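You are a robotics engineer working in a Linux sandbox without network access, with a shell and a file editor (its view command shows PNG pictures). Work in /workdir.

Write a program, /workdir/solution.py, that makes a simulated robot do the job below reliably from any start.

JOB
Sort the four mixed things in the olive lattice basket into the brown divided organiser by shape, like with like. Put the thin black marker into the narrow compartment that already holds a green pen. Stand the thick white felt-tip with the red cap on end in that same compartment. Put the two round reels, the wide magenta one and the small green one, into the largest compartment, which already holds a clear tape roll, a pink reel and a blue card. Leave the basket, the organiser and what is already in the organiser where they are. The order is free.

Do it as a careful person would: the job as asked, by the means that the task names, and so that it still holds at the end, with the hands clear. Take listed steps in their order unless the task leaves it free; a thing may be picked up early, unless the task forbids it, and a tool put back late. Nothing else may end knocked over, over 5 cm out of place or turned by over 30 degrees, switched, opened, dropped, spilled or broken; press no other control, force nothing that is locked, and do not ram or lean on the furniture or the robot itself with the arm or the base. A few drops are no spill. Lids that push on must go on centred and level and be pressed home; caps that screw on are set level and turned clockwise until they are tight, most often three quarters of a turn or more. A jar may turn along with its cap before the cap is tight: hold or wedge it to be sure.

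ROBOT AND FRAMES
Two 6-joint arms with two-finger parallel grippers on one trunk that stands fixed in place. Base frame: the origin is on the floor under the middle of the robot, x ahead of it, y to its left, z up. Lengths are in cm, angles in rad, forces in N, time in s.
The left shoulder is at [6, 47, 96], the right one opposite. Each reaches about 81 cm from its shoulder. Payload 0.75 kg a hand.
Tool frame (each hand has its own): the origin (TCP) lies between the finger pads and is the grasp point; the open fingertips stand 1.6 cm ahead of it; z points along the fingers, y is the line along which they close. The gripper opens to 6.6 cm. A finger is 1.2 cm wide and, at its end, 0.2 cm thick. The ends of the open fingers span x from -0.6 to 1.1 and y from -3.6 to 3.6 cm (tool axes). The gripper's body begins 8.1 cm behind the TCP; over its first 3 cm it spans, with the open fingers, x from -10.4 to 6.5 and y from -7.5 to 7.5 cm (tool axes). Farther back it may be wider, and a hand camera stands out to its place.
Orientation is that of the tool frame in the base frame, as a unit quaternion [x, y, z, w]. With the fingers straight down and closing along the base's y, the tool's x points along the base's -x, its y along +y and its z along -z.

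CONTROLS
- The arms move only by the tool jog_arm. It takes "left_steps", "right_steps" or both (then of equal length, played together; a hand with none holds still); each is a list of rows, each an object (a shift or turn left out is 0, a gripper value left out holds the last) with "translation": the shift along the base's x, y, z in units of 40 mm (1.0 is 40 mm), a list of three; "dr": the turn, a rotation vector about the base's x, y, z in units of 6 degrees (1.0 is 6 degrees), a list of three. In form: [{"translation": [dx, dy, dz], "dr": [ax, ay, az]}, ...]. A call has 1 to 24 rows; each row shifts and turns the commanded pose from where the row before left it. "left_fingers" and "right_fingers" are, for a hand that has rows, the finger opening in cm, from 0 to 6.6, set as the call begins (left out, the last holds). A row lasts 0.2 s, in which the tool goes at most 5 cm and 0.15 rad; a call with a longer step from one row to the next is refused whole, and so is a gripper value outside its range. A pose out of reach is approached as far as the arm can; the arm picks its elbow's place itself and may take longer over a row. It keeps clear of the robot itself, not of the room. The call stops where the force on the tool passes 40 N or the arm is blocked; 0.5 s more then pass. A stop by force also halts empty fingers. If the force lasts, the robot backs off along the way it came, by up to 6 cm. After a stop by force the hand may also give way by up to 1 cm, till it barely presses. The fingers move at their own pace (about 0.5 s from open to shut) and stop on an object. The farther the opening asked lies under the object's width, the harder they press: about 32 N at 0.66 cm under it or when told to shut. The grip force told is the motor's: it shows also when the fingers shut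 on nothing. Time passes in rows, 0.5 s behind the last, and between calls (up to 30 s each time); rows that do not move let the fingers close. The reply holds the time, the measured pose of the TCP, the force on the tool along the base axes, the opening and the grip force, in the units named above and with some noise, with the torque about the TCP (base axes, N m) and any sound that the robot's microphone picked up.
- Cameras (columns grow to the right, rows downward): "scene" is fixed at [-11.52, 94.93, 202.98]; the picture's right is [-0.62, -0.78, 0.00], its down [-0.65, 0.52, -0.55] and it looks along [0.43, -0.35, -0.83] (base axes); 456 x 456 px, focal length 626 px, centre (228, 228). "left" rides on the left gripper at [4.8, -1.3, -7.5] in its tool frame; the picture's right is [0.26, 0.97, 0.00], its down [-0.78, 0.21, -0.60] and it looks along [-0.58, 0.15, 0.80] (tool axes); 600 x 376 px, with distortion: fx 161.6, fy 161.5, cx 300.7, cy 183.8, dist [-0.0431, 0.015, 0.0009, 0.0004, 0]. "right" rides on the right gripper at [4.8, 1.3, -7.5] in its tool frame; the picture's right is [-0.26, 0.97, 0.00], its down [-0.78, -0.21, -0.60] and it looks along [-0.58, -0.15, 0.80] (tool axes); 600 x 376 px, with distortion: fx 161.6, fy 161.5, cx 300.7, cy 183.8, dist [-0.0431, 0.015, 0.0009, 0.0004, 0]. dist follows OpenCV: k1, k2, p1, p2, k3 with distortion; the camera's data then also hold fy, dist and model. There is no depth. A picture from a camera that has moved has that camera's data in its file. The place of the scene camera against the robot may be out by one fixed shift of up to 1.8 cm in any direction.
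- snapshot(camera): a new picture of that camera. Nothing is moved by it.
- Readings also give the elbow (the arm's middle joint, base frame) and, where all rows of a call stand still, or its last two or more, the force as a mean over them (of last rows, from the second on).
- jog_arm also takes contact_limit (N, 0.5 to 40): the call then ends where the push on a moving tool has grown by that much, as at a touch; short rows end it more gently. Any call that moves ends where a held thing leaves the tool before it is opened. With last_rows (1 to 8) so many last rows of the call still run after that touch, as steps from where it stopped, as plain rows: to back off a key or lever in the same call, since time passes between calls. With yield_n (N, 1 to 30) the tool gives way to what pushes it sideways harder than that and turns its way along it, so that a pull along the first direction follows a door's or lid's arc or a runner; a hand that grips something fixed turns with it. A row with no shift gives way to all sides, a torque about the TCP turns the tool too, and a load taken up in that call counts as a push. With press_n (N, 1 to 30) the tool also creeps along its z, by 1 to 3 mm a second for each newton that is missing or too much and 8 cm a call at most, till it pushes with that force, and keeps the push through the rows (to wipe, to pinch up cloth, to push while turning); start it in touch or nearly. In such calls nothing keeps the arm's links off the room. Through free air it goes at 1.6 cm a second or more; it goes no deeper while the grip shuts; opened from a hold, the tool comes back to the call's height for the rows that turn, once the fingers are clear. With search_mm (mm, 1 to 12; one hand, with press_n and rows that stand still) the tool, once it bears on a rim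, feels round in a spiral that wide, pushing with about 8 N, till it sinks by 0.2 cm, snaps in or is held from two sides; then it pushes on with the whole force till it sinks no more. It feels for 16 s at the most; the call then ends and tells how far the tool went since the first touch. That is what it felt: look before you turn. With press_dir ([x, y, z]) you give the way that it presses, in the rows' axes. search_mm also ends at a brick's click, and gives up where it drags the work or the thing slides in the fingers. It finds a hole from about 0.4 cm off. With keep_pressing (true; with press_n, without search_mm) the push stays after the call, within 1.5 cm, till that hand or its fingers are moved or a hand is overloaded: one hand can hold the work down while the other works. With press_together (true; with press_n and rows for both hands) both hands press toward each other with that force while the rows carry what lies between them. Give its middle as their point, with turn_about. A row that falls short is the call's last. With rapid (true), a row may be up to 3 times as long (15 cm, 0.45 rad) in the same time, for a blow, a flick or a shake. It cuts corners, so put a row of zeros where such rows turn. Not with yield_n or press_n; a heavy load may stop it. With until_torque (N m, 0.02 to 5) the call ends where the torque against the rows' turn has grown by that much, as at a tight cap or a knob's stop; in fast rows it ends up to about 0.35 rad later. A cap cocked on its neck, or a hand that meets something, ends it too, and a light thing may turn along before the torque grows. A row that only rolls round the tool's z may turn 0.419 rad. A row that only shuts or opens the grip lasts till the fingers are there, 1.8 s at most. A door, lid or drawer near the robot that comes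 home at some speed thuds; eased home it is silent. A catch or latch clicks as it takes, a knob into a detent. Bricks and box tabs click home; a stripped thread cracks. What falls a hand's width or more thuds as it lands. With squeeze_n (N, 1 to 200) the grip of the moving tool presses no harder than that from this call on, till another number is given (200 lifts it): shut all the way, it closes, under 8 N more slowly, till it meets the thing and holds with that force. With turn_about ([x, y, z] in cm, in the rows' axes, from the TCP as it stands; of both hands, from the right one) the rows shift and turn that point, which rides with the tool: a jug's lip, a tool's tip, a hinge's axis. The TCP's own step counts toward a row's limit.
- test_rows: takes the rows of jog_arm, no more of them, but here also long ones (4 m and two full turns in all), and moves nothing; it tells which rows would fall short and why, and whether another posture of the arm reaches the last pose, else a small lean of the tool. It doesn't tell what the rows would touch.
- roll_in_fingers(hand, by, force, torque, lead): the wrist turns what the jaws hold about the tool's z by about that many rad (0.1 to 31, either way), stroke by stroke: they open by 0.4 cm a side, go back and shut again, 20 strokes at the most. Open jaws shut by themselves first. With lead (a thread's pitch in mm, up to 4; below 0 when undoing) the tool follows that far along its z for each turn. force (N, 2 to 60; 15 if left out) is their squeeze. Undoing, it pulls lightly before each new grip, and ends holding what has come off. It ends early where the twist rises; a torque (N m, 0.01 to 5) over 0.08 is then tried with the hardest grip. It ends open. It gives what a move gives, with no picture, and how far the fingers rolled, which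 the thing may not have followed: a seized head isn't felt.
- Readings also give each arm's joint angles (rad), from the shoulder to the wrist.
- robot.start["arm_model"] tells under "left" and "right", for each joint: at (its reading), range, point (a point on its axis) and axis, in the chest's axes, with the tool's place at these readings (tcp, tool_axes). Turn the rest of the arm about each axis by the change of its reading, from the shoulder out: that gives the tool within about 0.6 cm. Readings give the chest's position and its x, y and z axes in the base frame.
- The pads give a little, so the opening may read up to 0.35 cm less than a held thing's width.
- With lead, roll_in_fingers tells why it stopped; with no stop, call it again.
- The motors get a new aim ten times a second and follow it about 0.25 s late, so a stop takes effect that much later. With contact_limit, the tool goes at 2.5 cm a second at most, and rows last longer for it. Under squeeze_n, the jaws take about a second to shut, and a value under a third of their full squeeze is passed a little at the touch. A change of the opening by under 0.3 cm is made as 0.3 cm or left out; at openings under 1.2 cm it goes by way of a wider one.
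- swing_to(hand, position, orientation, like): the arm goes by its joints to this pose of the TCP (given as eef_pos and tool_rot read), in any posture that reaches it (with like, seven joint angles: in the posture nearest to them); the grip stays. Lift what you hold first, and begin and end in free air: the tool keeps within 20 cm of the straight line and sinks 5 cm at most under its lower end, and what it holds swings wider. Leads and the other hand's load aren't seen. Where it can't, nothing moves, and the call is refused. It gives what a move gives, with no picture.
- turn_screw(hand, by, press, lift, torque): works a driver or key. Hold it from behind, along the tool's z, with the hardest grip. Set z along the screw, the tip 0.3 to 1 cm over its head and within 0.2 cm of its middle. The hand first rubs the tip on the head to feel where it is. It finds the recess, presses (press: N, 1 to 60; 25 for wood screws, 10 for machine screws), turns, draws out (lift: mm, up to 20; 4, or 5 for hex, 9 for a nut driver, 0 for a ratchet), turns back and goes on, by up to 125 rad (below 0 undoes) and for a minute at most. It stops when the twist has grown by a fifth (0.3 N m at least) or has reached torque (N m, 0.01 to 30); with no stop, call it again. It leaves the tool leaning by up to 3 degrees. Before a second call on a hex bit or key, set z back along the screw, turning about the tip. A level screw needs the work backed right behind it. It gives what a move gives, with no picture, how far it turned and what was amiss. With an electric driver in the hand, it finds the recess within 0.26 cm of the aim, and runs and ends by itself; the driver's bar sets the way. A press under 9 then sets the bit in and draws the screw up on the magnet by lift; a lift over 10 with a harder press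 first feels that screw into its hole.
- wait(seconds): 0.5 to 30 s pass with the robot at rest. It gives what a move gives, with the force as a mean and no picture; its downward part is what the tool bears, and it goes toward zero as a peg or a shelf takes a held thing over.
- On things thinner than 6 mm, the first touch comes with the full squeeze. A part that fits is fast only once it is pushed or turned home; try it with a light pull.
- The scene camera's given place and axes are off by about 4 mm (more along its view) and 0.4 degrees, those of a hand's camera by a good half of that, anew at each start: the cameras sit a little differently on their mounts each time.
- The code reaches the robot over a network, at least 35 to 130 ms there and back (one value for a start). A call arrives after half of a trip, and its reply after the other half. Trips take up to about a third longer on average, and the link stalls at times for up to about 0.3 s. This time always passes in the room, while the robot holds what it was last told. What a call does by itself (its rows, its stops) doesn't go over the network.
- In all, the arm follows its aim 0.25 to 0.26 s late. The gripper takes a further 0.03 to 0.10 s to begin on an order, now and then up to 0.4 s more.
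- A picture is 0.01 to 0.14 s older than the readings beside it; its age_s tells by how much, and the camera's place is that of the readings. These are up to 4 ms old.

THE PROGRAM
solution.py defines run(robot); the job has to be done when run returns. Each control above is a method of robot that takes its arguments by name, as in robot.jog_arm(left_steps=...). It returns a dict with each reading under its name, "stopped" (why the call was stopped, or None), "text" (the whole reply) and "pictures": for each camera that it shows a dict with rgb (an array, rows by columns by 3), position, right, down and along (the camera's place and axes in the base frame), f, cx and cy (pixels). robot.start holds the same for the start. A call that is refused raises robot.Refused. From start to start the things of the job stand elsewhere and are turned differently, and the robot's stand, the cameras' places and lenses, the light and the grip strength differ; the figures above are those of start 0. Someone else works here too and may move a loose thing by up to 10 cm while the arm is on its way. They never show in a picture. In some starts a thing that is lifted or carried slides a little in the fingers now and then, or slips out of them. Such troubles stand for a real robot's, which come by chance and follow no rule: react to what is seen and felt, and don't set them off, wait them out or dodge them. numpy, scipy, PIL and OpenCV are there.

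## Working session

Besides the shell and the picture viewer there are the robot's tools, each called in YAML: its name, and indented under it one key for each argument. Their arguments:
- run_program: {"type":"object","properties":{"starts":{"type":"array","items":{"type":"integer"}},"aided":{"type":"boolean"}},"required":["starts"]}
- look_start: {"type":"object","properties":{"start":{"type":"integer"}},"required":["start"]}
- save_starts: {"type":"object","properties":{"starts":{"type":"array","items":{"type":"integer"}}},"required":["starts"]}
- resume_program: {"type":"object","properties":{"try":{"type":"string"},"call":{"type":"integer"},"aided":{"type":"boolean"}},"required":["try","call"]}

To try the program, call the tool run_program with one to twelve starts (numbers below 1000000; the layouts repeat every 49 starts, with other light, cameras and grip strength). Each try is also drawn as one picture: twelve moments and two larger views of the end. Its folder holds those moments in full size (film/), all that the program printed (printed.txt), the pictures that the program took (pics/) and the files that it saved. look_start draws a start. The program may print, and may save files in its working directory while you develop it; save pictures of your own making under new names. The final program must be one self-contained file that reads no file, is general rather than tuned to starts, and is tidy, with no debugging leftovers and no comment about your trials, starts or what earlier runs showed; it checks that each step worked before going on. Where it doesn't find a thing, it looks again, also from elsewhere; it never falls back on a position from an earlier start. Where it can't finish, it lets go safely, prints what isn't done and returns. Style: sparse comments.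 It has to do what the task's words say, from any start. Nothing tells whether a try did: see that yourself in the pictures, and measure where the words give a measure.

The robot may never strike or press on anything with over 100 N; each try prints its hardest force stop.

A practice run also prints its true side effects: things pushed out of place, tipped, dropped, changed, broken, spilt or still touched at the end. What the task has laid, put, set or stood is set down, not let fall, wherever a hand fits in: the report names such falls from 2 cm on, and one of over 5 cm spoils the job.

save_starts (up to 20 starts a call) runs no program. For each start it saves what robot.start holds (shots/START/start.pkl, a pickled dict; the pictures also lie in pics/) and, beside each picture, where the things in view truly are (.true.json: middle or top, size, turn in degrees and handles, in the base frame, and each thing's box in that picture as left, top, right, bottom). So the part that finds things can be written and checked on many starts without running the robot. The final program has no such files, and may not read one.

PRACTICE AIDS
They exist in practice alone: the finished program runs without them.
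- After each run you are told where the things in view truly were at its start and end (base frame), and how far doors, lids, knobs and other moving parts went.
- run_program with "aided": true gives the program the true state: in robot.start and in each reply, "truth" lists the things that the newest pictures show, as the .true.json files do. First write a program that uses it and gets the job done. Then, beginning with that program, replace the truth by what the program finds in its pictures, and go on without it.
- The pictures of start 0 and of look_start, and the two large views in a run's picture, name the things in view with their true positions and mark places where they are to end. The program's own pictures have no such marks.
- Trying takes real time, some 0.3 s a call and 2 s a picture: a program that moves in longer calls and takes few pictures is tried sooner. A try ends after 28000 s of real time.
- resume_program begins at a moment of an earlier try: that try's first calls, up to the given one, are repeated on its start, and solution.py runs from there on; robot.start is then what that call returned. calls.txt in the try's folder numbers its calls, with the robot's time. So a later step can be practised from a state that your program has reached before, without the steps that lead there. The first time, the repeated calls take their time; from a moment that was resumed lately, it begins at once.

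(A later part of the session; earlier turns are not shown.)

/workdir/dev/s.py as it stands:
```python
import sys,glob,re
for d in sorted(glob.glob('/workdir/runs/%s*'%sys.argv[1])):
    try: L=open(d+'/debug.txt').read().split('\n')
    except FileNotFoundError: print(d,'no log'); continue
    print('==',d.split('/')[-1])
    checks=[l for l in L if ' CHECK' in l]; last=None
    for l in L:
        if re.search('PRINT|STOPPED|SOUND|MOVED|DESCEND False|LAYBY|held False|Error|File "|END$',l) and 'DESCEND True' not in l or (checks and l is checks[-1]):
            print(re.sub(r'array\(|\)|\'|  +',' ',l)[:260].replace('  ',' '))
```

run_program:
  starts: [126,131,123,101,119,95,51,91]
  aided: true

```text
start 126: the program ran to its end; ended at 557 s after 288 calls; force stops 0; side effects: none; picture: runs/021_start126/film.png
truly, at the start (base frame, cm): black marker middle [51.0, 15.0, 76.8], turned -90.0 degrees; organiser pen slot top [38.6, -2.8, 76.6], turned -86.0 degrees; marker pen middle [47.0, 15.0, 77.2], turned -90.0 degrees; magenta ribbon reel middle [41.7, 11.5, 77.1], turned -90.0 degrees; organiser big compartment top [38.9, -12.9, 76.6], turned -86.0 degrees; green thread reel middle [40.5, 17.0, 77.3], turned -90.0 degrees; pink ribbon middle [38.1, -6.8, 82.6], its own corners [[42.4, -2.7, 82.6], [41.9, -2.3, 82.6], [33.9, -10.9, 82.6], [34.3, -11.3, 82.6]], 100% lying open; green pen middle [37.1, -3.6, 80.3], turned -179.0 degrees; blue card sheet middle [42.4, -8.3, 80.9], its own corners [[41.1, -5.7, 76.6], [41.0, -10.7, 76.6], [43.7, -10.8, 85.2], [43.5, -5.8, 85.3]], 31% lying open; narrow tape roll middle [38.9, -15.9, 80.6], turned 4.0 degrees; long stick offcut middle [46.2, -10.0, 81.7], turned -89.0 degrees;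 pink ribbon reel middle [38.9, -15.9, 80.2], turned 4.0 degrees; long stick offcut middle [46.2, -9.2, 81.5], turned -90.0 degrees; stick stub middle [46.1, -3.8, 81.2], turned 94.0 degrees; half stick middle [47.2, -9.5, 81.3], turned -90.0 degrees; half stick middle [47.2, -8.7, 81.0], turned -90.0 degrees
truly, at the end (base frame, cm): black marker middle [38.0, -3.2, 80.3], turned 63.0 degrees; organiser pen slot top [38.1, -3.0, 76.6], turned -86.0 degrees; marker pen middle [34.4, -1.9, 83.3], turned 167.0 degrees; magenta ribbon reel middle [37.5, -11.1, 77.4], turned 171.0 degrees; organiser big compartment top [38.4, -13.0, 76.6], turned -86.0 degrees; green thread reel middle [40.8, -13.0, 78.7], turned -78.0 degrees; purple tape piece middle [41.9, -65.1, 76.4], turned -95.0 degrees; purple tape piece middle [42.1, -67.7, 76.4], turned -86.0 degrees; tape board middle [45.0, -69.0, 76.1], turned -90.0 degrees
Note: the green reel seems to have been moved.

start 131: the program ran to its end; ended at 1247 s after 692 calls; force stops 1, the hardest at 76 N; side effects: none; picture: runs/021_start131/film.png
truly, at the start (base frame, cm): black marker middle [46.0, 15.0, 76.8], turned -90.0 degrees; organiser pen slot top [43.7, -5.7, 76.6], turned -179.0 degrees; marker pen middle [42.0, 15.0, 77.2], turned -90.0 degrees; magenta ribbon reel middle [36.7, 11.5, 77.1], turned -90.0 degrees; organiser big compartment top [33.6, -5.4, 76.6], turned -179.0 degrees; green thread reel middle [35.5, 17.0, 77.3], turned -90.0 degrees; olive lattice basket middle [40.0, 15.0, 78.3], turned -90.0 degrees; narrow tape roll middle [30.6, -5.2, 80.6], turned -89.0 degrees; craft stick middle [29.0, -12.7, 80.6], turned 177.0 degrees; craft stick middle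 [28.2, -13.9, 80.6], turned 177.0 degrees; craft stick middle [28.5, -13.9, 80.6], turned 177.0 degrees; craft stick middle [28.8, -13.9, 80.6], turned 177.0 degrees; craft stick middle [29.0, -13.9, 80.7], turned 178.0 degrees; pink ribbon reel middle [30.6, -5.2, 80.2], turned -89.0 degrees; long stick offcut middle [36.1, -12.8, 81.7], turned 177.0 degrees; pink ribbon middle [39.7, -5.0, 82.6], its own corners [[43.6, -9.4, 82.6], [44.0, -9.0, 82.6], [35.9, -0.5, 82.6], [35.4, -0.9, 82.6]], 100% lying open
truly, at the end (base frame, cm): marker pen middle [44.8, 2.0, 83.1], turned 58.0 degrees; magenta ribbon reel middle [37.0, -1.8, 77.4], turned 34.0 degrees; organiser big compartment top [34.7, -2.8, 76.6], turned -171.0 degrees; green thread reel middle [36.6, -3.5, 79.2], turned -141.0 degrees; purple tape piece middle [36.9, -65.1, 76.4], turned -95.0 degrees; purple tape piece middle [37.1, -67.7, 76.4], turned -86.0 degrees; purple tape piece middle [36.8, -70.3, 76.4], turned -92.0 degrees; tape board middle [40.0, -69.0, 76.1], turned -90.0 degrees; purple tape piece middle [37.0, -72.9, 76.4], turned -83.0 degrees; craft stick middle [34.5, -81.5, 76.1], turned -52.0 degrees
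Note: a pose is out of the arm's range.

start 123: the program ran to its end; ended at 710 s after 376 calls; force stops 0; side effects: none; picture: runs/021_start123/film.png
truly, at the start (base frame, cm): black marker middle [51.0, 10.0, 76.8], turned -90.0 degrees; marker pen middle [47.0, 10.0, 77.2], turned -90.0 degrees; magenta ribbon reel middle [41.7, 6.5, 77.1], turned -90.0 degrees; green thread reel middle [40.5, 12.0, 77.3], turned -90.0 degrees; narrow tape roll middle [34.2, -13.6, 80.6], turned -88.0 degrees; craft stick middle [31.9, -21.1, 80.6], turned 179.0 degrees; craft stick middle [32.2, -21.1, 80.6], turned 179.0 degrees; craft stick middle [32.5, -21.1, 80.6], turned 179.0 degrees; craft stick middle [32.8, -21.1, 80.6], turned 179.0 degrees; craft stick middle [32.6, -22.3, 80.6], turned 179.0 degrees; craft stick middle [32.9, -22.3, 80.7], turned 179.0 degrees; long stick offcut middle [39.9, -21.0, 81.7], turned 179.0 degrees; pink ribbon reel middle [34.2, -13.6, 80.2], turned -88.0 degrees; pink ribbon middle [43.3, -13.1, 82.6], its own corners [[47.3, -17.4, 82.6], [47.7, -17.0, 82.6], [39.4, -8.7, 82.6], [38.9, -9.1, 82.6]], 100% lying open; craft stick middle [32.8, -23.5, 80.6], turned 179.0 degrees; long stick offcut middle [40.7, -21.0, 81.5], turned 179.0 degrees
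truly, at the end (base frame, cm): black marker middle [47.9, -12.5, 80.5], turned -86.0 degrees; magenta ribbon reel middle [39.3, -12.5, 77.4], turned 52.0 degrees; green thread reel middle [39.5, -12.8, 79.2], turned 63.0 degrees; purple tape piece middle [41.9, -70.1, 76.4], turned -95.0 degrees; craft stick middle [32.0, -23.5, 80.6], turned 178.0 degrees; craft stick middle [32.2, -23.5, 80.6], turned 179.0 degrees; craft stick middle [32.5, -23.5, 80.6], turned 179.0 degrees; craft stick middle [32.8, -23.5, 80.6], turned 179.0 degrees; half stick middle [39.7, -23.9, 81.5], turned 179.0 degrees; craft stick middle [32.6, -22.3, 80.6], turned 179.0 degrees; craft stick middle [32.9, -22.3, 80.7], turned 179.0 degrees; stick stand with bows middle [56.0, 49.0, 81.9], turned -90.0 degrees; cardboard offcut middle [43.8, -24.2, 81.9], turned -92.0 degrees; stick stub middle [40.8, -23.0, 81.2], turned 178.0 degrees; craft stick middle [32.8, -21.1, 80.6], turned 179.0 degrees; tape board middle [45.0, -74.0, 76.1], turned -90.0 degrees

start 101: the program ran to its end; ended at 601 s after 323 calls; force stops 0; side effects: none; picture: runs/021_start101/film.png
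truly, at the start (base frame, cm): black marker middle [46.0, 10.0, 76.8], turned -90.0 degrees; organiser pen slot top [39.6, -18.1, 76.6], turned 173.0 degrees; marker pen middle [42.0, 10.0, 77.2], turned -90.0 degrees; magenta ribbon reel middle [36.7, 6.5, 77.1], turned -90.0 degrees; organiser big compartment top [29.7, -16.5, 76.6], turned 173.0 degrees; green thread reel middle [35.5, 12.0, 77.3], turned -90.0 degrees; pink ribbon middle [35.8, -16.9, 82.6], its own corners [[39.1, -21.8, 82.6], [39.5, -21.4, 82.6], [32.6, -11.9, 82.6], [32.1, -12.3, 82.6]], 100% lying open; blue card sheet middle [33.5, -20.8, 80.9], its own corners [[36.3, -19.9, 76.6], [31.4, -18.9, 76.6], [30.8, -21.7, 85.1], [35.7, -22.5, 85.2]], 42% lying open; long stick offcut middle [31.2, -24.2, 81.7], turned 170.0 degrees; long stick offcut middle [32.0, -24.3, 81.5], turned 170.0 degrees; stick stub middle [37.2, -25.2, 81.2], turned -7.0 degrees; green pen middle [39.1, -16.4, 80.3], turned 80.0 degrees; stick stub middle [37.2, -26.2, 81.3], turned -10.0 degrees; cardboard offcut middle [34.6, -28.0, 81.9], turned -101.0 degrees; stick stub middle [37.0, -27.1, 81.2], turned -11.0 degrees; half stick middle [31.4, -25.2, 81.3], turned 170.0 degrees
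truly, at the end (base frame, cm): black marker middle [40.0, -16.7, 80.3], turned -75.0 degrees; marker pen middle [41.0, -14.7, 83.4], turned 73.0 degrees; magenta ribbon reel middle [32.8, -16.0, 77.4], turned 52.0 degrees; organiser big compartment top [29.7, -16.5, 76.6], turned 173.0 degrees; green thread reel middle [32.7, -16.0, 79.2], turned 47.0 degrees; cardboard offcut middle [34.6, -28.0, 81.9], turned -101.0 degrees; half stick middle [30.5, -27.0, 81.5], turned 170.0 degrees; purple tape piece middle [36.9, -70.1, 76.4], turned -95.0 degrees; half stick middle [30.8, -26.1, 81.4], turned 170.0 degrees; half stick middle [31.3, -26.2, 81.3], turned 169.0 degrees; stick stub middle [31.7, -26.3, 81.2], turned 169.0 degrees; stick stub middle [37.0, -27.1, 81.2], turned -11.0 degrees; half stick middle [31.4, -25.2, 81.3], turned 170.0 degrees; purple tape piece middle [37.1, -72.7, 76.4], turned -86.0 degrees; half stick middle [32.2, -25.4, 81.0], turned 170.0 degrees; craft stick middle [23.8, -25.5, 80.6], turned 170.0 degrees

start 119: the program ran to its end; ended at 459 s after 244 calls; force stops 0; side effects: none; picture: runs/021_start119/film.png
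truly, at the start (base frame, cm): black marker middle [60.8, -60.8, 76.8], turned -135.0 degrees; organiser pen slot top [47.2, -73.2, 76.6], turned -176.0 degrees; marker pen middle [58.0, -58.0, 77.2], turned -135.0 degrees; magenta ribbon reel middle [51.8, -56.7, 77.1], turned -135.0 degrees; organiser big compartment top [37.2, -73.6, 76.6], turned -176.0 degrees; green thread reel middle [54.8, -52.0, 77.3], turned -135.0 degrees; pink ribbon middle [43.2, -72.8, 82.6], its own corners [[47.4, -77.0, 82.6], [47.8, -76.5, 82.6], [39.1, -68.6, 82.6], [38.7, -69.0, 82.6]], 100% lying open; narrow tape roll middle [34.1, -73.6, 80.6], turned -86.0 degrees; pink ribbon reel middle [34.1, -73.6, 80.2], turned -86.0 degrees; olive lattice basket middle [56.6, -56.5, 78.3], turned -135.0 degrees; green pen middle [46.4, -71.7, 80.3], turned 91.0 degrees; blue card sheet middle [41.8, -77.1, 80.9], its own corners [[44.3, -75.7, 76.6], [39.3, -75.6, 76.6], [39.2, -78.4, 85.2], [44.2, -78.1, 85.3]], 41% lying open; brown desk organiser middle [39.5, -77.0, 79.3], turned -176.0 degrees; long stick offcut middle [40.1, -80.8, 81.7], turned -179.0 degrees; craft stick middle [33.0, -81.2, 80.6], turned -179.0 degrees; craft stick middle [32.7, -81.2, 80.6], turned -179.0 degrees
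truly, at the end (base frame, cm): black marker middle [48.3, -72.1, 80.3], turned 79.0 degrees; organiser pen slot top [47.2, -73.2, 76.6], turned -176.0 degrees; marker pen middle [47.5, -69.7, 83.3], turned 90.0 degrees; magenta ribbon reel middle [39.8, -72.6, 77.4], turned 25.0 degrees; organiser big compartment top [37.2, -73.6, 76.6], turned -176.0 degrees; green thread reel middle [39.4, -72.9, 79.2], turned 120.0 degrees; narrow tape roll middle [34.1, -73.6, 80.6], turned -86.0 degrees; pink ribbon reel middle [34.1, -73.6, 80.2], turned -86.0 degrees; pink ribbon middle [43.2, -72.8, 82.6], its own corners [[47.4, -77.0, 82.6], [47.8, -76.5, 82.6], [39.1, -68.6, 82.6], [38.7, -69.0, 82.6]], 100% lying open; green pen middle [46.2, -71.7, 80.3], turned 92.0 degrees; blue card sheet middle [41.8, -77.1, 80.9], its own corners [[44.3, -75.7, 76.6], [39.3, -75.7, 76.6], [39.2, -78.3, 85.2], [44.2, -78.1, 85.3]], 41% lying open; craft stick middle [32.1, -81.2, 80.6], turned -179.0 degrees; craft stick middle [32.4, -81.2, 80.6], turned -179.0 degrees; craft stick middle [32.7, -81.2, 80.6], turned -179.0 degrees; craft stick middle [33.0, -81.2, 80.6], turned -179.0 degrees; brown desk organiser middle [39.5, -77.0, 79.3], turned -176.0 degrees

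start 95: the program ran to its end; ended at 722 s after 346 calls; force stops 0; side effects: none; picture: runs/021_start95/film.png
truly, at the start (base frame, cm): black marker middle [51.0, 15.0, 76.8], turned -90.0 degrees; marker pen middle [47.0, 15.0, 77.2], turned -90.0 degrees; magenta ribbon reel middle [41.7, 11.5, 77.1], turned -90.0 degrees; organiser big compartment top [38.0, -15.2, 76.6], turned -153.0 degrees; green thread reel middle [40.5, 17.0, 77.3], turned -90.0 degrees; pink ribbon middle [43.3, -12.1, 82.6], its own corners [[48.7, -14.3, 82.6], [48.9, -13.7, 82.6], [37.8, -9.8, 82.6], [37.6, -10.4, 82.6]], 100% lying open; narrow tape roll middle [35.2, -16.4, 80.6], turned -63.0 degrees; pink ribbon reel middle [35.2, -16.4, 80.2], turned -63.0 degrees; blue card sheet middle [43.6, -16.6, 80.9], its own corners [[45.4, -14.3, 76.6], [40.8, -16.2, 76.6], [41.8, -18.8, 85.1], [46.3, -16.7, 85.3]], 39% lying open; green pen middle [45.7, -9.9, 80.3], turned 115.0 degrees; long stick offcut middle [43.6, -20.7, 81.7], turned -156.0 degrees; long stick offcut middle [44.3, -20.4, 81.5], turned -156.0 degrees; brown desk organiser middle [41.5, -17.5, 79.3], turned -153.0 degrees; craft stick middle [37.1, -23.8, 80.6], turned -156.0 degrees; craft stick middle [36.8, -24.0, 80.6], turned -156.0 degrees; half stick middle [44.4, -21.5, 81.3], turned -156.0 degrees
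truly, at the end (base frame, cm): black marker middle [47.0, -9.5, 80.4], turned 118.0 degrees; marker pen middle [45.9, -7.4, 83.3], turned 110.0 degrees; magenta ribbon reel middle [38.9, -13.6, 77.4], turned 87.0 degrees; organiser big compartment top [37.9, -15.1, 76.6], turned -152.0 degrees; green thread reel middle [38.9, -13.6, 79.2], turned 102.0 degrees; purple tape piece middle [41.9, -65.1, 76.4], turned -95.0 degrees; purple tape piece middle [42.1, -67.7, 76.4], turned -86.0 degrees; purple tape piece middle [41.8, -70.3, 76.4], turned -92.0 degrees; craft stick middle [38.1, -26.0, 80.6], turned -155.0 degrees; craft stick middle [37.7, -24.9, 80.7], turned -155.0 degrees; tape board middle [45.0, -69.0, 76.1], turned -90.0 degrees; craft stick middle [37.0, -23.8, 80.6], turned -155.0 degrees; half stick middle [44.5, -23.4, 81.5], turned -155.0 degrees; stick stub middle [45.1, -22.1, 81.2], turned -156.0 degrees; long stick offcut middle [43.5, -20.6, 81.7], turned -156.0 degrees

start 51: the program ran to its end; ended at 736 s after 317 calls; force stops 0; side effects: none; picture: runs/021_start51/film.png
truly, at the start (base frame, cm): black marker middle [51.0, 15.0, 76.8], turned -90.0 degrees; marker pen middle [47.0, 15.0, 77.2], turned -90.0 degrees; magenta ribbon reel middle [41.7, 11.5, 77.1], turned -90.0 degrees; organiser big compartment top [47.5, -7.0, 76.6], turned 107.0 degrees; green thread reel middle [40.5, 17.0, 77.3], turned -90.0 degrees; half stick middle [38.2, -12.0, 81.5], turned 103.0 degrees; half stick middle [39.2, -11.9, 81.4], turned 103.0 degrees; half stick middle [39.3, -12.4, 81.3], turned 103.0 degrees; long stick offcut middle [41.1, -11.5, 81.7], turned 104.0 degrees; stick stub middle [39.4, -12.9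, 81.2], turned 103.0 degrees; cardboard offcut middle [39.0, -16.2, 81.9], turned -167.0 degrees; half stick middle [40.3, -12.2, 81.3], turned 104.0 degrees; long stick offcut middle [41.3, -12.3, 81.5], turned 104.0 degrees; craft stick middle [36.9, -5.3, 80.6], turned 103.0 degrees; craft stick middle [36.8, -5.0, 80.6], turned 103.0 degrees; craft stick middle [36.8, -4.7, 80.6], turned 103.0 degrees
truly, at the end (base frame, cm): black marker middle [52.6, -17.1, 80.0], turned -172.0 degrees; marker pen middle [47.7, 14.9, 77.2], turned -90.0 degrees; magenta ribbon reel middle [49.4, -8.1, 77.4], turned 92.0 degrees; green thread reel middle [49.6, -7.7, 79.2], turned 142.0 degrees; purple tape piece middle [41.9, -65.1, 76.4], turned -95.0 degrees; purple tape piece middle [42.1, -67.7, 76.4], turned -86.0 degrees; purple tape piece middle [41.8, -70.3, 76.4], turned -92.0 degrees; tape board middle [45.0, -69.0, 76.1], turned -90.0 degrees; stick stand with bows middle [56.0, 54.0, 81.9], turned -90.0 degrees
truly, parts that move: bead box lid turns from 0 (shut) to 150 (open) degrees: -0 at the start, -0 to -0 on the way, -0 at the end
Note: there is no safe grip on the white felt-tip.
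Note: there is no safe grip on the white felt-tip.
Note: there is no safe grip on the white felt-tip.
Note: there is no safe grip on the white felt-tip.
Note: there is no safe grip on the white felt-tip.
Note: there is no safe grip on the white felt-tip.
Note: there is no safe grip on the white felt-tip.
Note: there is no safe grip on the white felt-tip.
Note: there is no safe grip on the white felt-tip.
Note: there is no safe grip on the white felt-tip.
Not done: the white felt-tip is not in its place.

start 91: the program ran to its end; ended at 808 s after 371 calls; force stops 0; side effects: none; picture: runs/021_start91/film.png
truly, at the start (base frame, cm): black marker middle [51.0, 15.0, 76.8], turned -90.0 degrees; organiser pen slot top [48.2, -18.1, 76.6], turned 132.0 degrees; marker pen middle [47.0, 15.0, 77.2], turned -90.0 degrees; magenta ribbon reel middle [41.7, 11.5, 77.1], turned -90.0 degrees; organiser big compartment top [41.7, -10.3, 76.6], turned 132.0 degrees; green thread reel middle [40.5, 17.0, 77.3], turned -90.0 degrees; craft stick middle [31.9, -12.1, 80.6], turned 129.0 degrees; craft stick middle [32.6, -11.0, 80.6], turned 129.0 degrees; craft stick middle [32.1, -12.3, 80.6], turned 129.0 degrees; craft stick middle [32.3, -12.6, 80.7], turned 129.0 degrees; craft stick middle [32.8, -11.3, 80.6], turned 129.0 degrees; craft stick middle [31.3, -13.3, 80.6], turned 129.0 degrees; craft stick middle [33.0, -11.5, 80.6], turned 129.0 degrees; craft stick middle [33.1, -11.7, 80.6], turned 129.0 degrees; olive lattice basket middle [45.0, 15.0, 78.3], turned -90.0 degrees; half stick middle [35.4, -18.8, 81.5], turned 129.0 degrees
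truly, at the end (base frame, cm): black marker middle [49.6, -18.2, 80.4], turned -145.0 degrees; organiser pen slot top [48.2, -18.3, 76.6], turned 132.0 degrees; marker pen middle [51.6, -16.6, 83.3], turned 35.0 degrees; magenta ribbon reel middle [43.8, -11.3, 77.4], turned -145.0 degrees; organiser big compartment top [41.8, -10.5, 76.6], turned 132.0 degrees; green thread reel middle [43.4, -11.3, 79.2], turned 75.0 degrees; purple tape piece middle [41.9, -65.1, 76.4], turned -95.0 degrees; purple tape piece middle [42.1, -67.7, 76.4], turned -86.0 degrees; purple tape piece middle [41.8, -70.3, 76.4], turned -92.0 degrees; tape board middle [45.0, -69.0, 76.1], turned -90.0 degrees; cardboard offcut middle [37.9, -22.3, 81.9], turned -142.0 degrees; stick stub middle [40.3, -23.3, 81.3], turned -51.0 degrees; stick stub middle [41.0, -22.7, 81.3], turned -51.0 degrees; stick stub middle [41.7, -22.1, 81.2], turned -51.0 degrees; half stick middle [35.5, -19.0, 81.5], turned 129.0 degrees; stick stub middle [36.8, -19.2, 81.2], turned 128.0 degrees
Note: the magenta reel seems to have been moved.
```

```bash
cd /workdir; python dev/s.py 021 | cut -c1-230 | grep -v "no safe grip"
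```

```text
== 021_start101
 130 c64 DESCEND False
 418 c237 LAYBY 2.6 [37.47 13.69 78.42] 17.3s
 455 c249 MOVED olive lattice basket [ 0.5 -0.2 0. ]
 455 c249 LAYBY 2.5 [36.39 7.58 78.18] 10.7s
 475 c252 held False 0.83 [ 0.00/0.00 , 0.00/0.00 ] was [-2.88 -0.04 2.23] [ 0.94 0.01 -0.34] now [-2.88 -0.04 2.23] [ 0.94 0.01 -0.34] w 0.84 err [ 0.5 -0.01 0.3 ] tilt 0.0/28
 493 c261 MOVED olive lattice basket [-0.2 -0.1 0. ]
 593 c322 CHECK [( magenta , ( [-3.02, -0.87, 0.8 ] , yaw , -121.0, tilt , 0 , ( green , ( [-2.92, -0.86, 2.6 ] , yaw , -126.0, tilt , 0 , ( red , ( [-11. , -3.16, 6.8 ] , yaw , -100.0, tilt , 79 , ( black , ( [-10.25, -1.06, 3.7 
 601 c323 END
== 021_start119
 270 c159 MOVED green pen [-0.2 0. 0. ]
 275 c161 LAYBY 1.9 [ 41.64 -60.64 78.12] 27.7s
 326 c176 LAYBY 3.5 [ 43.58 -60.6 78. ] 20.7s
 452 c243 CHECK [( magenta , ( [-2.66, -0.82, 0.8 ] , yaw , -159.0, tilt , 0 , ( green , ( [-2.24, -0.54, 2.6 ] , yaw , -64.0, tilt , 0 , ( red , ( [-10.55, -3.17, 6.7 ] , yaw , -94.0, tilt , 98 , ( black , ( [-11.18, -0.72, 3.7 ]
 459 c244 END
== 021_start123
 31 c12 LAYBY 5.3 [39.2 -1.61 78.66] 12.6s
 89 c29 MOVED olive lattice basket [-0.3 -0.5 0. ]
 170 c82 LAYBY 2.4 [36.79 -1.24 78.55] 12.1s
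 208 c95 LAYBY 2.3 [36.74 -1.2 78.72] 7.5s
 332 c163 LAYBY 6.3 [42.48 10.56 78.6 ] 8.9s
 404 c207 DESCEND False
 412 c214 DESCEND False
 488 c271 MOVED green pen [-0.2 0. 0. ]
 504 c276 LAYBY 3.5 [42.53 8.31 78.42] 18.5s
 545 c291 MOVED olive lattice basket [-0.6 -0.1 0. ]
 545 c291 LAYBY 3.2 [36.27 -1.98 78.09] 19.8s
 632 c325 DESCEND False
 700 c375 CHECK [( magenta , ( [-2.14, -1.03, 0.8 ] , yaw , -130.0, tilt , 0 , ( green , ( [-2.33, -0.72, 2.6 ] , yaw , -119.0, tilt , 0 , ( red , ( [-10.92, -3.32, 6.7 ] , yaw , 78.0, tilt , 94 , ( black , ( [-10.73, -0.73, 3.9 ]
 710 c376 END
== 021_start126
 31 c12 LAYBY 4.1 [31.74 6.43 78.66] 20.3s
 81 c27 LAYBY 5.3 [33.36 6.32 78.99] 3.4s
 222 c100 PRINT Note: the green reel seems to have been moved.
 231 c104 LAYBY 1.6 [37. 5.32 78.55] 14.7s
 344 c164 MOVED organiser big compartment [-0.4 -0.2 0. ]
 344 c164 MOVED green pen [ 0. -0.1 -0.2]
 344 c164 MOVED pink ribbon [-0.3 -0.2 0. ]
 344 c164 MOVED blue card sheet [-0.4 -0.2 0. ]
 386 c184 MOVED olive lattice basket [0.5 0.1 0. ]
 442 c222 MOVED narrow tape roll [-0.3 -0.1 0. ]
 477 c240 MOVED olive lattice basket [0.6 0. 0. ]
 547 c286 MOVED green pen [ 0.2 -0.1 -0.1]
 547 c286 CHECK [( magenta , ( [-1.96, -0.77, 0.8 ] , yaw , -103.0, tilt , 0 , ( green , ( [0.17, 2.39, 2.1 ] , yaw , 8.0, tilt , 51 , ( red , ( [-11.35, -3.22, 6.7 ] , yaw , -107.0, tilt , 85 , ( black , ( [-9.8 , 0.28, 3.7 ] , y
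 557 c288 END
== 021_start131
 81 c32 DESCEND False
 110 c58 held False 0.31 [ 0.32/0.02 , 0.36/0.62 ] was [0.41 1.93 1.36] [-0.24 -0. -0.97] now [0.41 1.93 1.36] [-0.24 -0. -0.97] w 1.87 err [-0.21 0.24 0.22] tilt 12.6/13
 265 c148 LAYBY 5.3 [29.88 26.59 78.48] 9.2s
 303 c165 MOVED olive lattice basket [ 0.6 -0.1 0. ]
 383 c212 LAYBY 3.4 [35.73 27. 78.12] 44.6s
 432 c225 LAYBY 3.3 [35.75 27. 78.04] 40.4s
 511 c251 STOPPED stopped in row 1 (left hand : the force on the tool passed its limit at 76 N (the readings are from after the stop ; the commanded pose is now the measured one 
 562 c286 DESCEND False
 634 c338 MOVED green pen [-0.6 -1.7 -0.5]
 672 c351 LAYBY 9.3 [27.6 5. 78.49] 4.4s
 702 c364 PRINT Note: a pose is out of the arm s range.
 704 c365 LAYBY 9.5 [27.62 5. 78.55] 4.8s
 717 c368 MOVED pink ribbon [-0.8 -0.6 0. ]
 717 c368 MOVED blue card sheet [-0.2 0. -0.1]
 717 c368 MOVED narrow tape roll [-0.2 -0.1 0. ]
 744 c380 MOVED green pen [ 1.3 0.2 -0.8]
 744 c380 LAYBY 6.8 [30.04 26.65 78.45] 17.9s
 820 c419 MOVED green pen [ 0. 0. -0.3]
 846 c438 DESCEND False
 846 c439 MOVED organiser big compartment [1. 0.7 0. ]
 846 c439 MOVED green pen [1.1 0.8 0.2]
 846 c439 MOVED pink ribbon [1.1 0.7 0. ]
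 846 c439 MOVED blue card sheet [0.6 0.8 0.1]
 846 c439 MOVED narrow tape roll [1.1 0.6 0. ]
 846 c439 held False 0.24 [ 0.28/0.10 , 0.72/0.74 ] was [-0.83 0. 2.23] [ 0.86 0.02 -0.52] now [-0.83 0. 2.23] [ 0.86 0.02 -0.52] w 1.58 err [-0.49 0.82 -0.3 ] tilt 78.9/60
 876 c446 LAYBY 6.7 [29.25 26.34 78.63] 10.0s
 900 c451 held False 0.12 [ 0.14/0.08 , 0.49/0.95 ] was [-0.83 0. 2.23] [ 0.86 0.02 -0.52] now [-0.83 0. 2.23] [ 0.86 0.02 -0.52] w 1.55 err [0.31 0.46 0.53] tilt 0.0/156
 997 c514 DESCEND False
 997 c515 MOVED organiser big compartment [0.2 0.9 0. ]
 997 c515 MOVED green pen [ 0.2 1.6 -0.1]
 997 c515 MOVED pink ribbon [0.3 1.2 0. ]
 997 c515 MOVED blue card sheet [0.5 1.1 0. ]
 1060 c559 MOVED organiser big compartment [-0.3 0.7 0. ]
 1060 c559 MOVED pink ribbon [-0.3 0.8 0. ]
 1060 c559 MOVED blue card sheet [-0.1 0.9 0. ]
 1064 c561 LAYBY 50.0 None 1.5s
 1085 c569 MOVED green pen [-0.4 1.1 0.3]
 1101 c581 MOVED organiser big compartment [0.2 0. 0. ]
 1101 c581 MOVED green pen [ 0.2 -0.1 -0.1]
 1101 c581 MOVED pink ribbon [0.2 0. 0. ]
 1101 c581 MOVED narrow tape roll [0. 1.3 0. ]
 1138 c608 DESCEND False
 1166 c634 MOVED green pen [ 0. 0. -0.3]
 1185 c649 DESCEND False
 1185 c650 MOVED organiser big compartment [-0.1 0.3 0. ]
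 1185 c650 MOVED green pen [0. 0.5 0.1]
 1185 c650 MOVED pink ribbon [-0.1 0.4 0. ]
 1185 c650 MOVED blue card sheet [0.1 0.3 0. ]
 1237 c690 MOVED green pen [0.1 0. 0.2]
 1237 c690 MOVED narrow tape roll [0. 0.2 0. ]
 1237 c690 CHECK [( magenta , ( [-2.43, -0.63, 0.8 ] , yaw , -155.0, tilt , 0 , ( green , ( [-1.77, 0.99, 2.6 ] , yaw , 30.0, tilt , 0 , ( red , ( [-10.73, -3.16, 6.5 ] , yaw , -131.0, tilt , 108 , ( black , ( [-10.43, 0.64, 0.5 ]
 1247 c692 END
== 021_start51
 32 c12 LAYBY 4.9 [31.1 2.88 78.66] 16.9s
 74 c25 MOVED olive lattice basket [-0.1 -0.2 0. ]
 74 c25 LAYBY 4.6 [33.03 2.93 78.62] 4.4s
 194 c93 MOVED green pen [ 0.1 0. -0.2]
 194 c93 MOVED pink ribbon [0.4 0.2 0. ]
 194 c93 MOVED blue card sheet [0.4 0.2 0. ]
 194 c93 MOVED narrow tape roll [0.3 0.2 0. ]
 212 c106 MOVED organiser big compartment [0.5 0.2 0. ]
 224 c109 LAYBY 1.5 [32.68 5. 78.55] 18.0s
 269 c125 LAYBY 1.4 [32.51 5.03 78.74] 14.1s
 415 c196 LAYBY 25.7 [43.78 15.65 78.75] 5.9s
 423 c198 LAYBY 24.5 [43.78 15.65 78.75] 5.8s
 431 c200 LAYBY 24.7 [43.78 15.65 78.75] 5.6s
 439 c202 LAYBY 25.3 [43.78 15.65 78.75] 6.0s
 447 c204 LAYBY 25.6 [43.78 15.65 78.75] 5.7s
 454 c206 LAYBY 25.9 [43.78 15.65 78.75] 5.6s
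 462 c208 LAYBY 3.0 [36.76 4.19 77.97] 15.8s
 499 c222 MOVED olive lattice basket [ 0.9 -0.1 0. ]
 499 c222 LAYBY 0.9 [34.72 4.15 78. ] 14.2s
 588 c259 DESCEND False
 663 c306 CHECK [( magenta , ( [-1.67, -0.93, 0.8 ] , yaw , -16.0, tilt , 0 , ( green , ( [-1.35, -1.24, 2.6 ] , yaw , 34.0, tilt , 0 , ( black , ( [-11.22, -1.19, 3.4 ] , yaw , 80.0, tilt , 73 ]
 677 c310 LAYBY 50.0 None 11.8s
 691 c312 LAYBY 50.0 None 11.9s
 705 c314 LAYBY 50.0 None 11.7s
 718 c316 LAYBY 50.0 None 11.8s
 736 c317 PRINT Not done: the white felt-tip is not in its place.
 736 c317 END
== 021_start91
 32 c12 LAYBY 4.8 [35.74 4.43 78.66] 16.4s
 73 c23 LAYBY 5.0 [35.61 4.31 78.63] 6.1s
 135 c43 PRINT Note: the magenta reel seems to have been moved.
 186 c66 DESCEND False
 245 c108 LAYBY 2.2 [37.06 2.68 78.55] 16.9s
 284 c120 LAYBY 2.1 [37.08 2.8 78.51] 11.4s
 429 c195 LAYBY 4.6 [36.32 3. 78.3 ] 6.3s
 456 c208 LAYBY 4.5 [36.43 2.98 78.3 ] 5.2s
 528 c240 MOVED green pen [-0.5 -0.6 -0.3]
 596 c284 LAYBY 3.3 [38.27 5. 78.12] 38.1s
 645 c297 MOVED olive lattice basket [0.5 0. 0. ]
 645 c297 LAYBY 1.0 [38.17 3.03 78.08] 29.7s
 698 c308 MOVED organiser big compartment [ 0.1 -0.2 0. ]
 744 c329 MOVED pink ribbon [ 0. -0.2 0. ]
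 744 c329 MOVED blue card sheet [ 0.1 -0.2 0. ]
 798 c369 CHECK [( magenta , ( [-1.93, -0.95, 0.8 ] , yaw , 83.0, tilt , 0 , ( green , ( [-1.67, -0.65, 2.6 ] , yaw , -57.0, tilt , 0 , ( red , ( [-11.09, -3.2 , 6.7 ] , yaw , -97.0, tilt , 79 , ( black , ( [-10.94, -0.64, 3.8 ] ,
 808 c371 END
== 021_start95
 30 c11 LAYBY 4.2 [39.1 0.88 78.66] 14.9s
 72 c24 LAYBY 3.2 [39.05 0.94 78.53] 4.6s
 223 c104 LAYBY 1.3 [38.68 1. 78.55] 11.9s
 259 c118 LAYBY 1.6 [40.5 0.99 78.51] 8.0s
 379 c186 MOVED pink ribbon [-0.2 0.1 0. ]
 418 c206 MOVED olive lattice basket [0.6 0.3 0. ]
 516 c261 LAYBY 1.6 [38.62 1. 77.97] 43.0s
 568 c276 MOVED olive lattice basket [0.7 0. 0. ]
 568 c276 LAYBY 1.5 [38.52 1.02 77.89] 37.3s
 713 c344 CHECK [( magenta , ( [-1.59, -0.85, 0.8 ] , yaw , -121.0, tilt , 0 , ( green , ( [-1.59, -0.85, 2.6 ] , yaw , -106.0, tilt , 0 , ( red , ( [-10.68, -3.04, 6.7 ] , yaw , -98.0, tilt , 98 , ( black , ( [-10.66, -0.67, 3.8 
 722 c346 END
```

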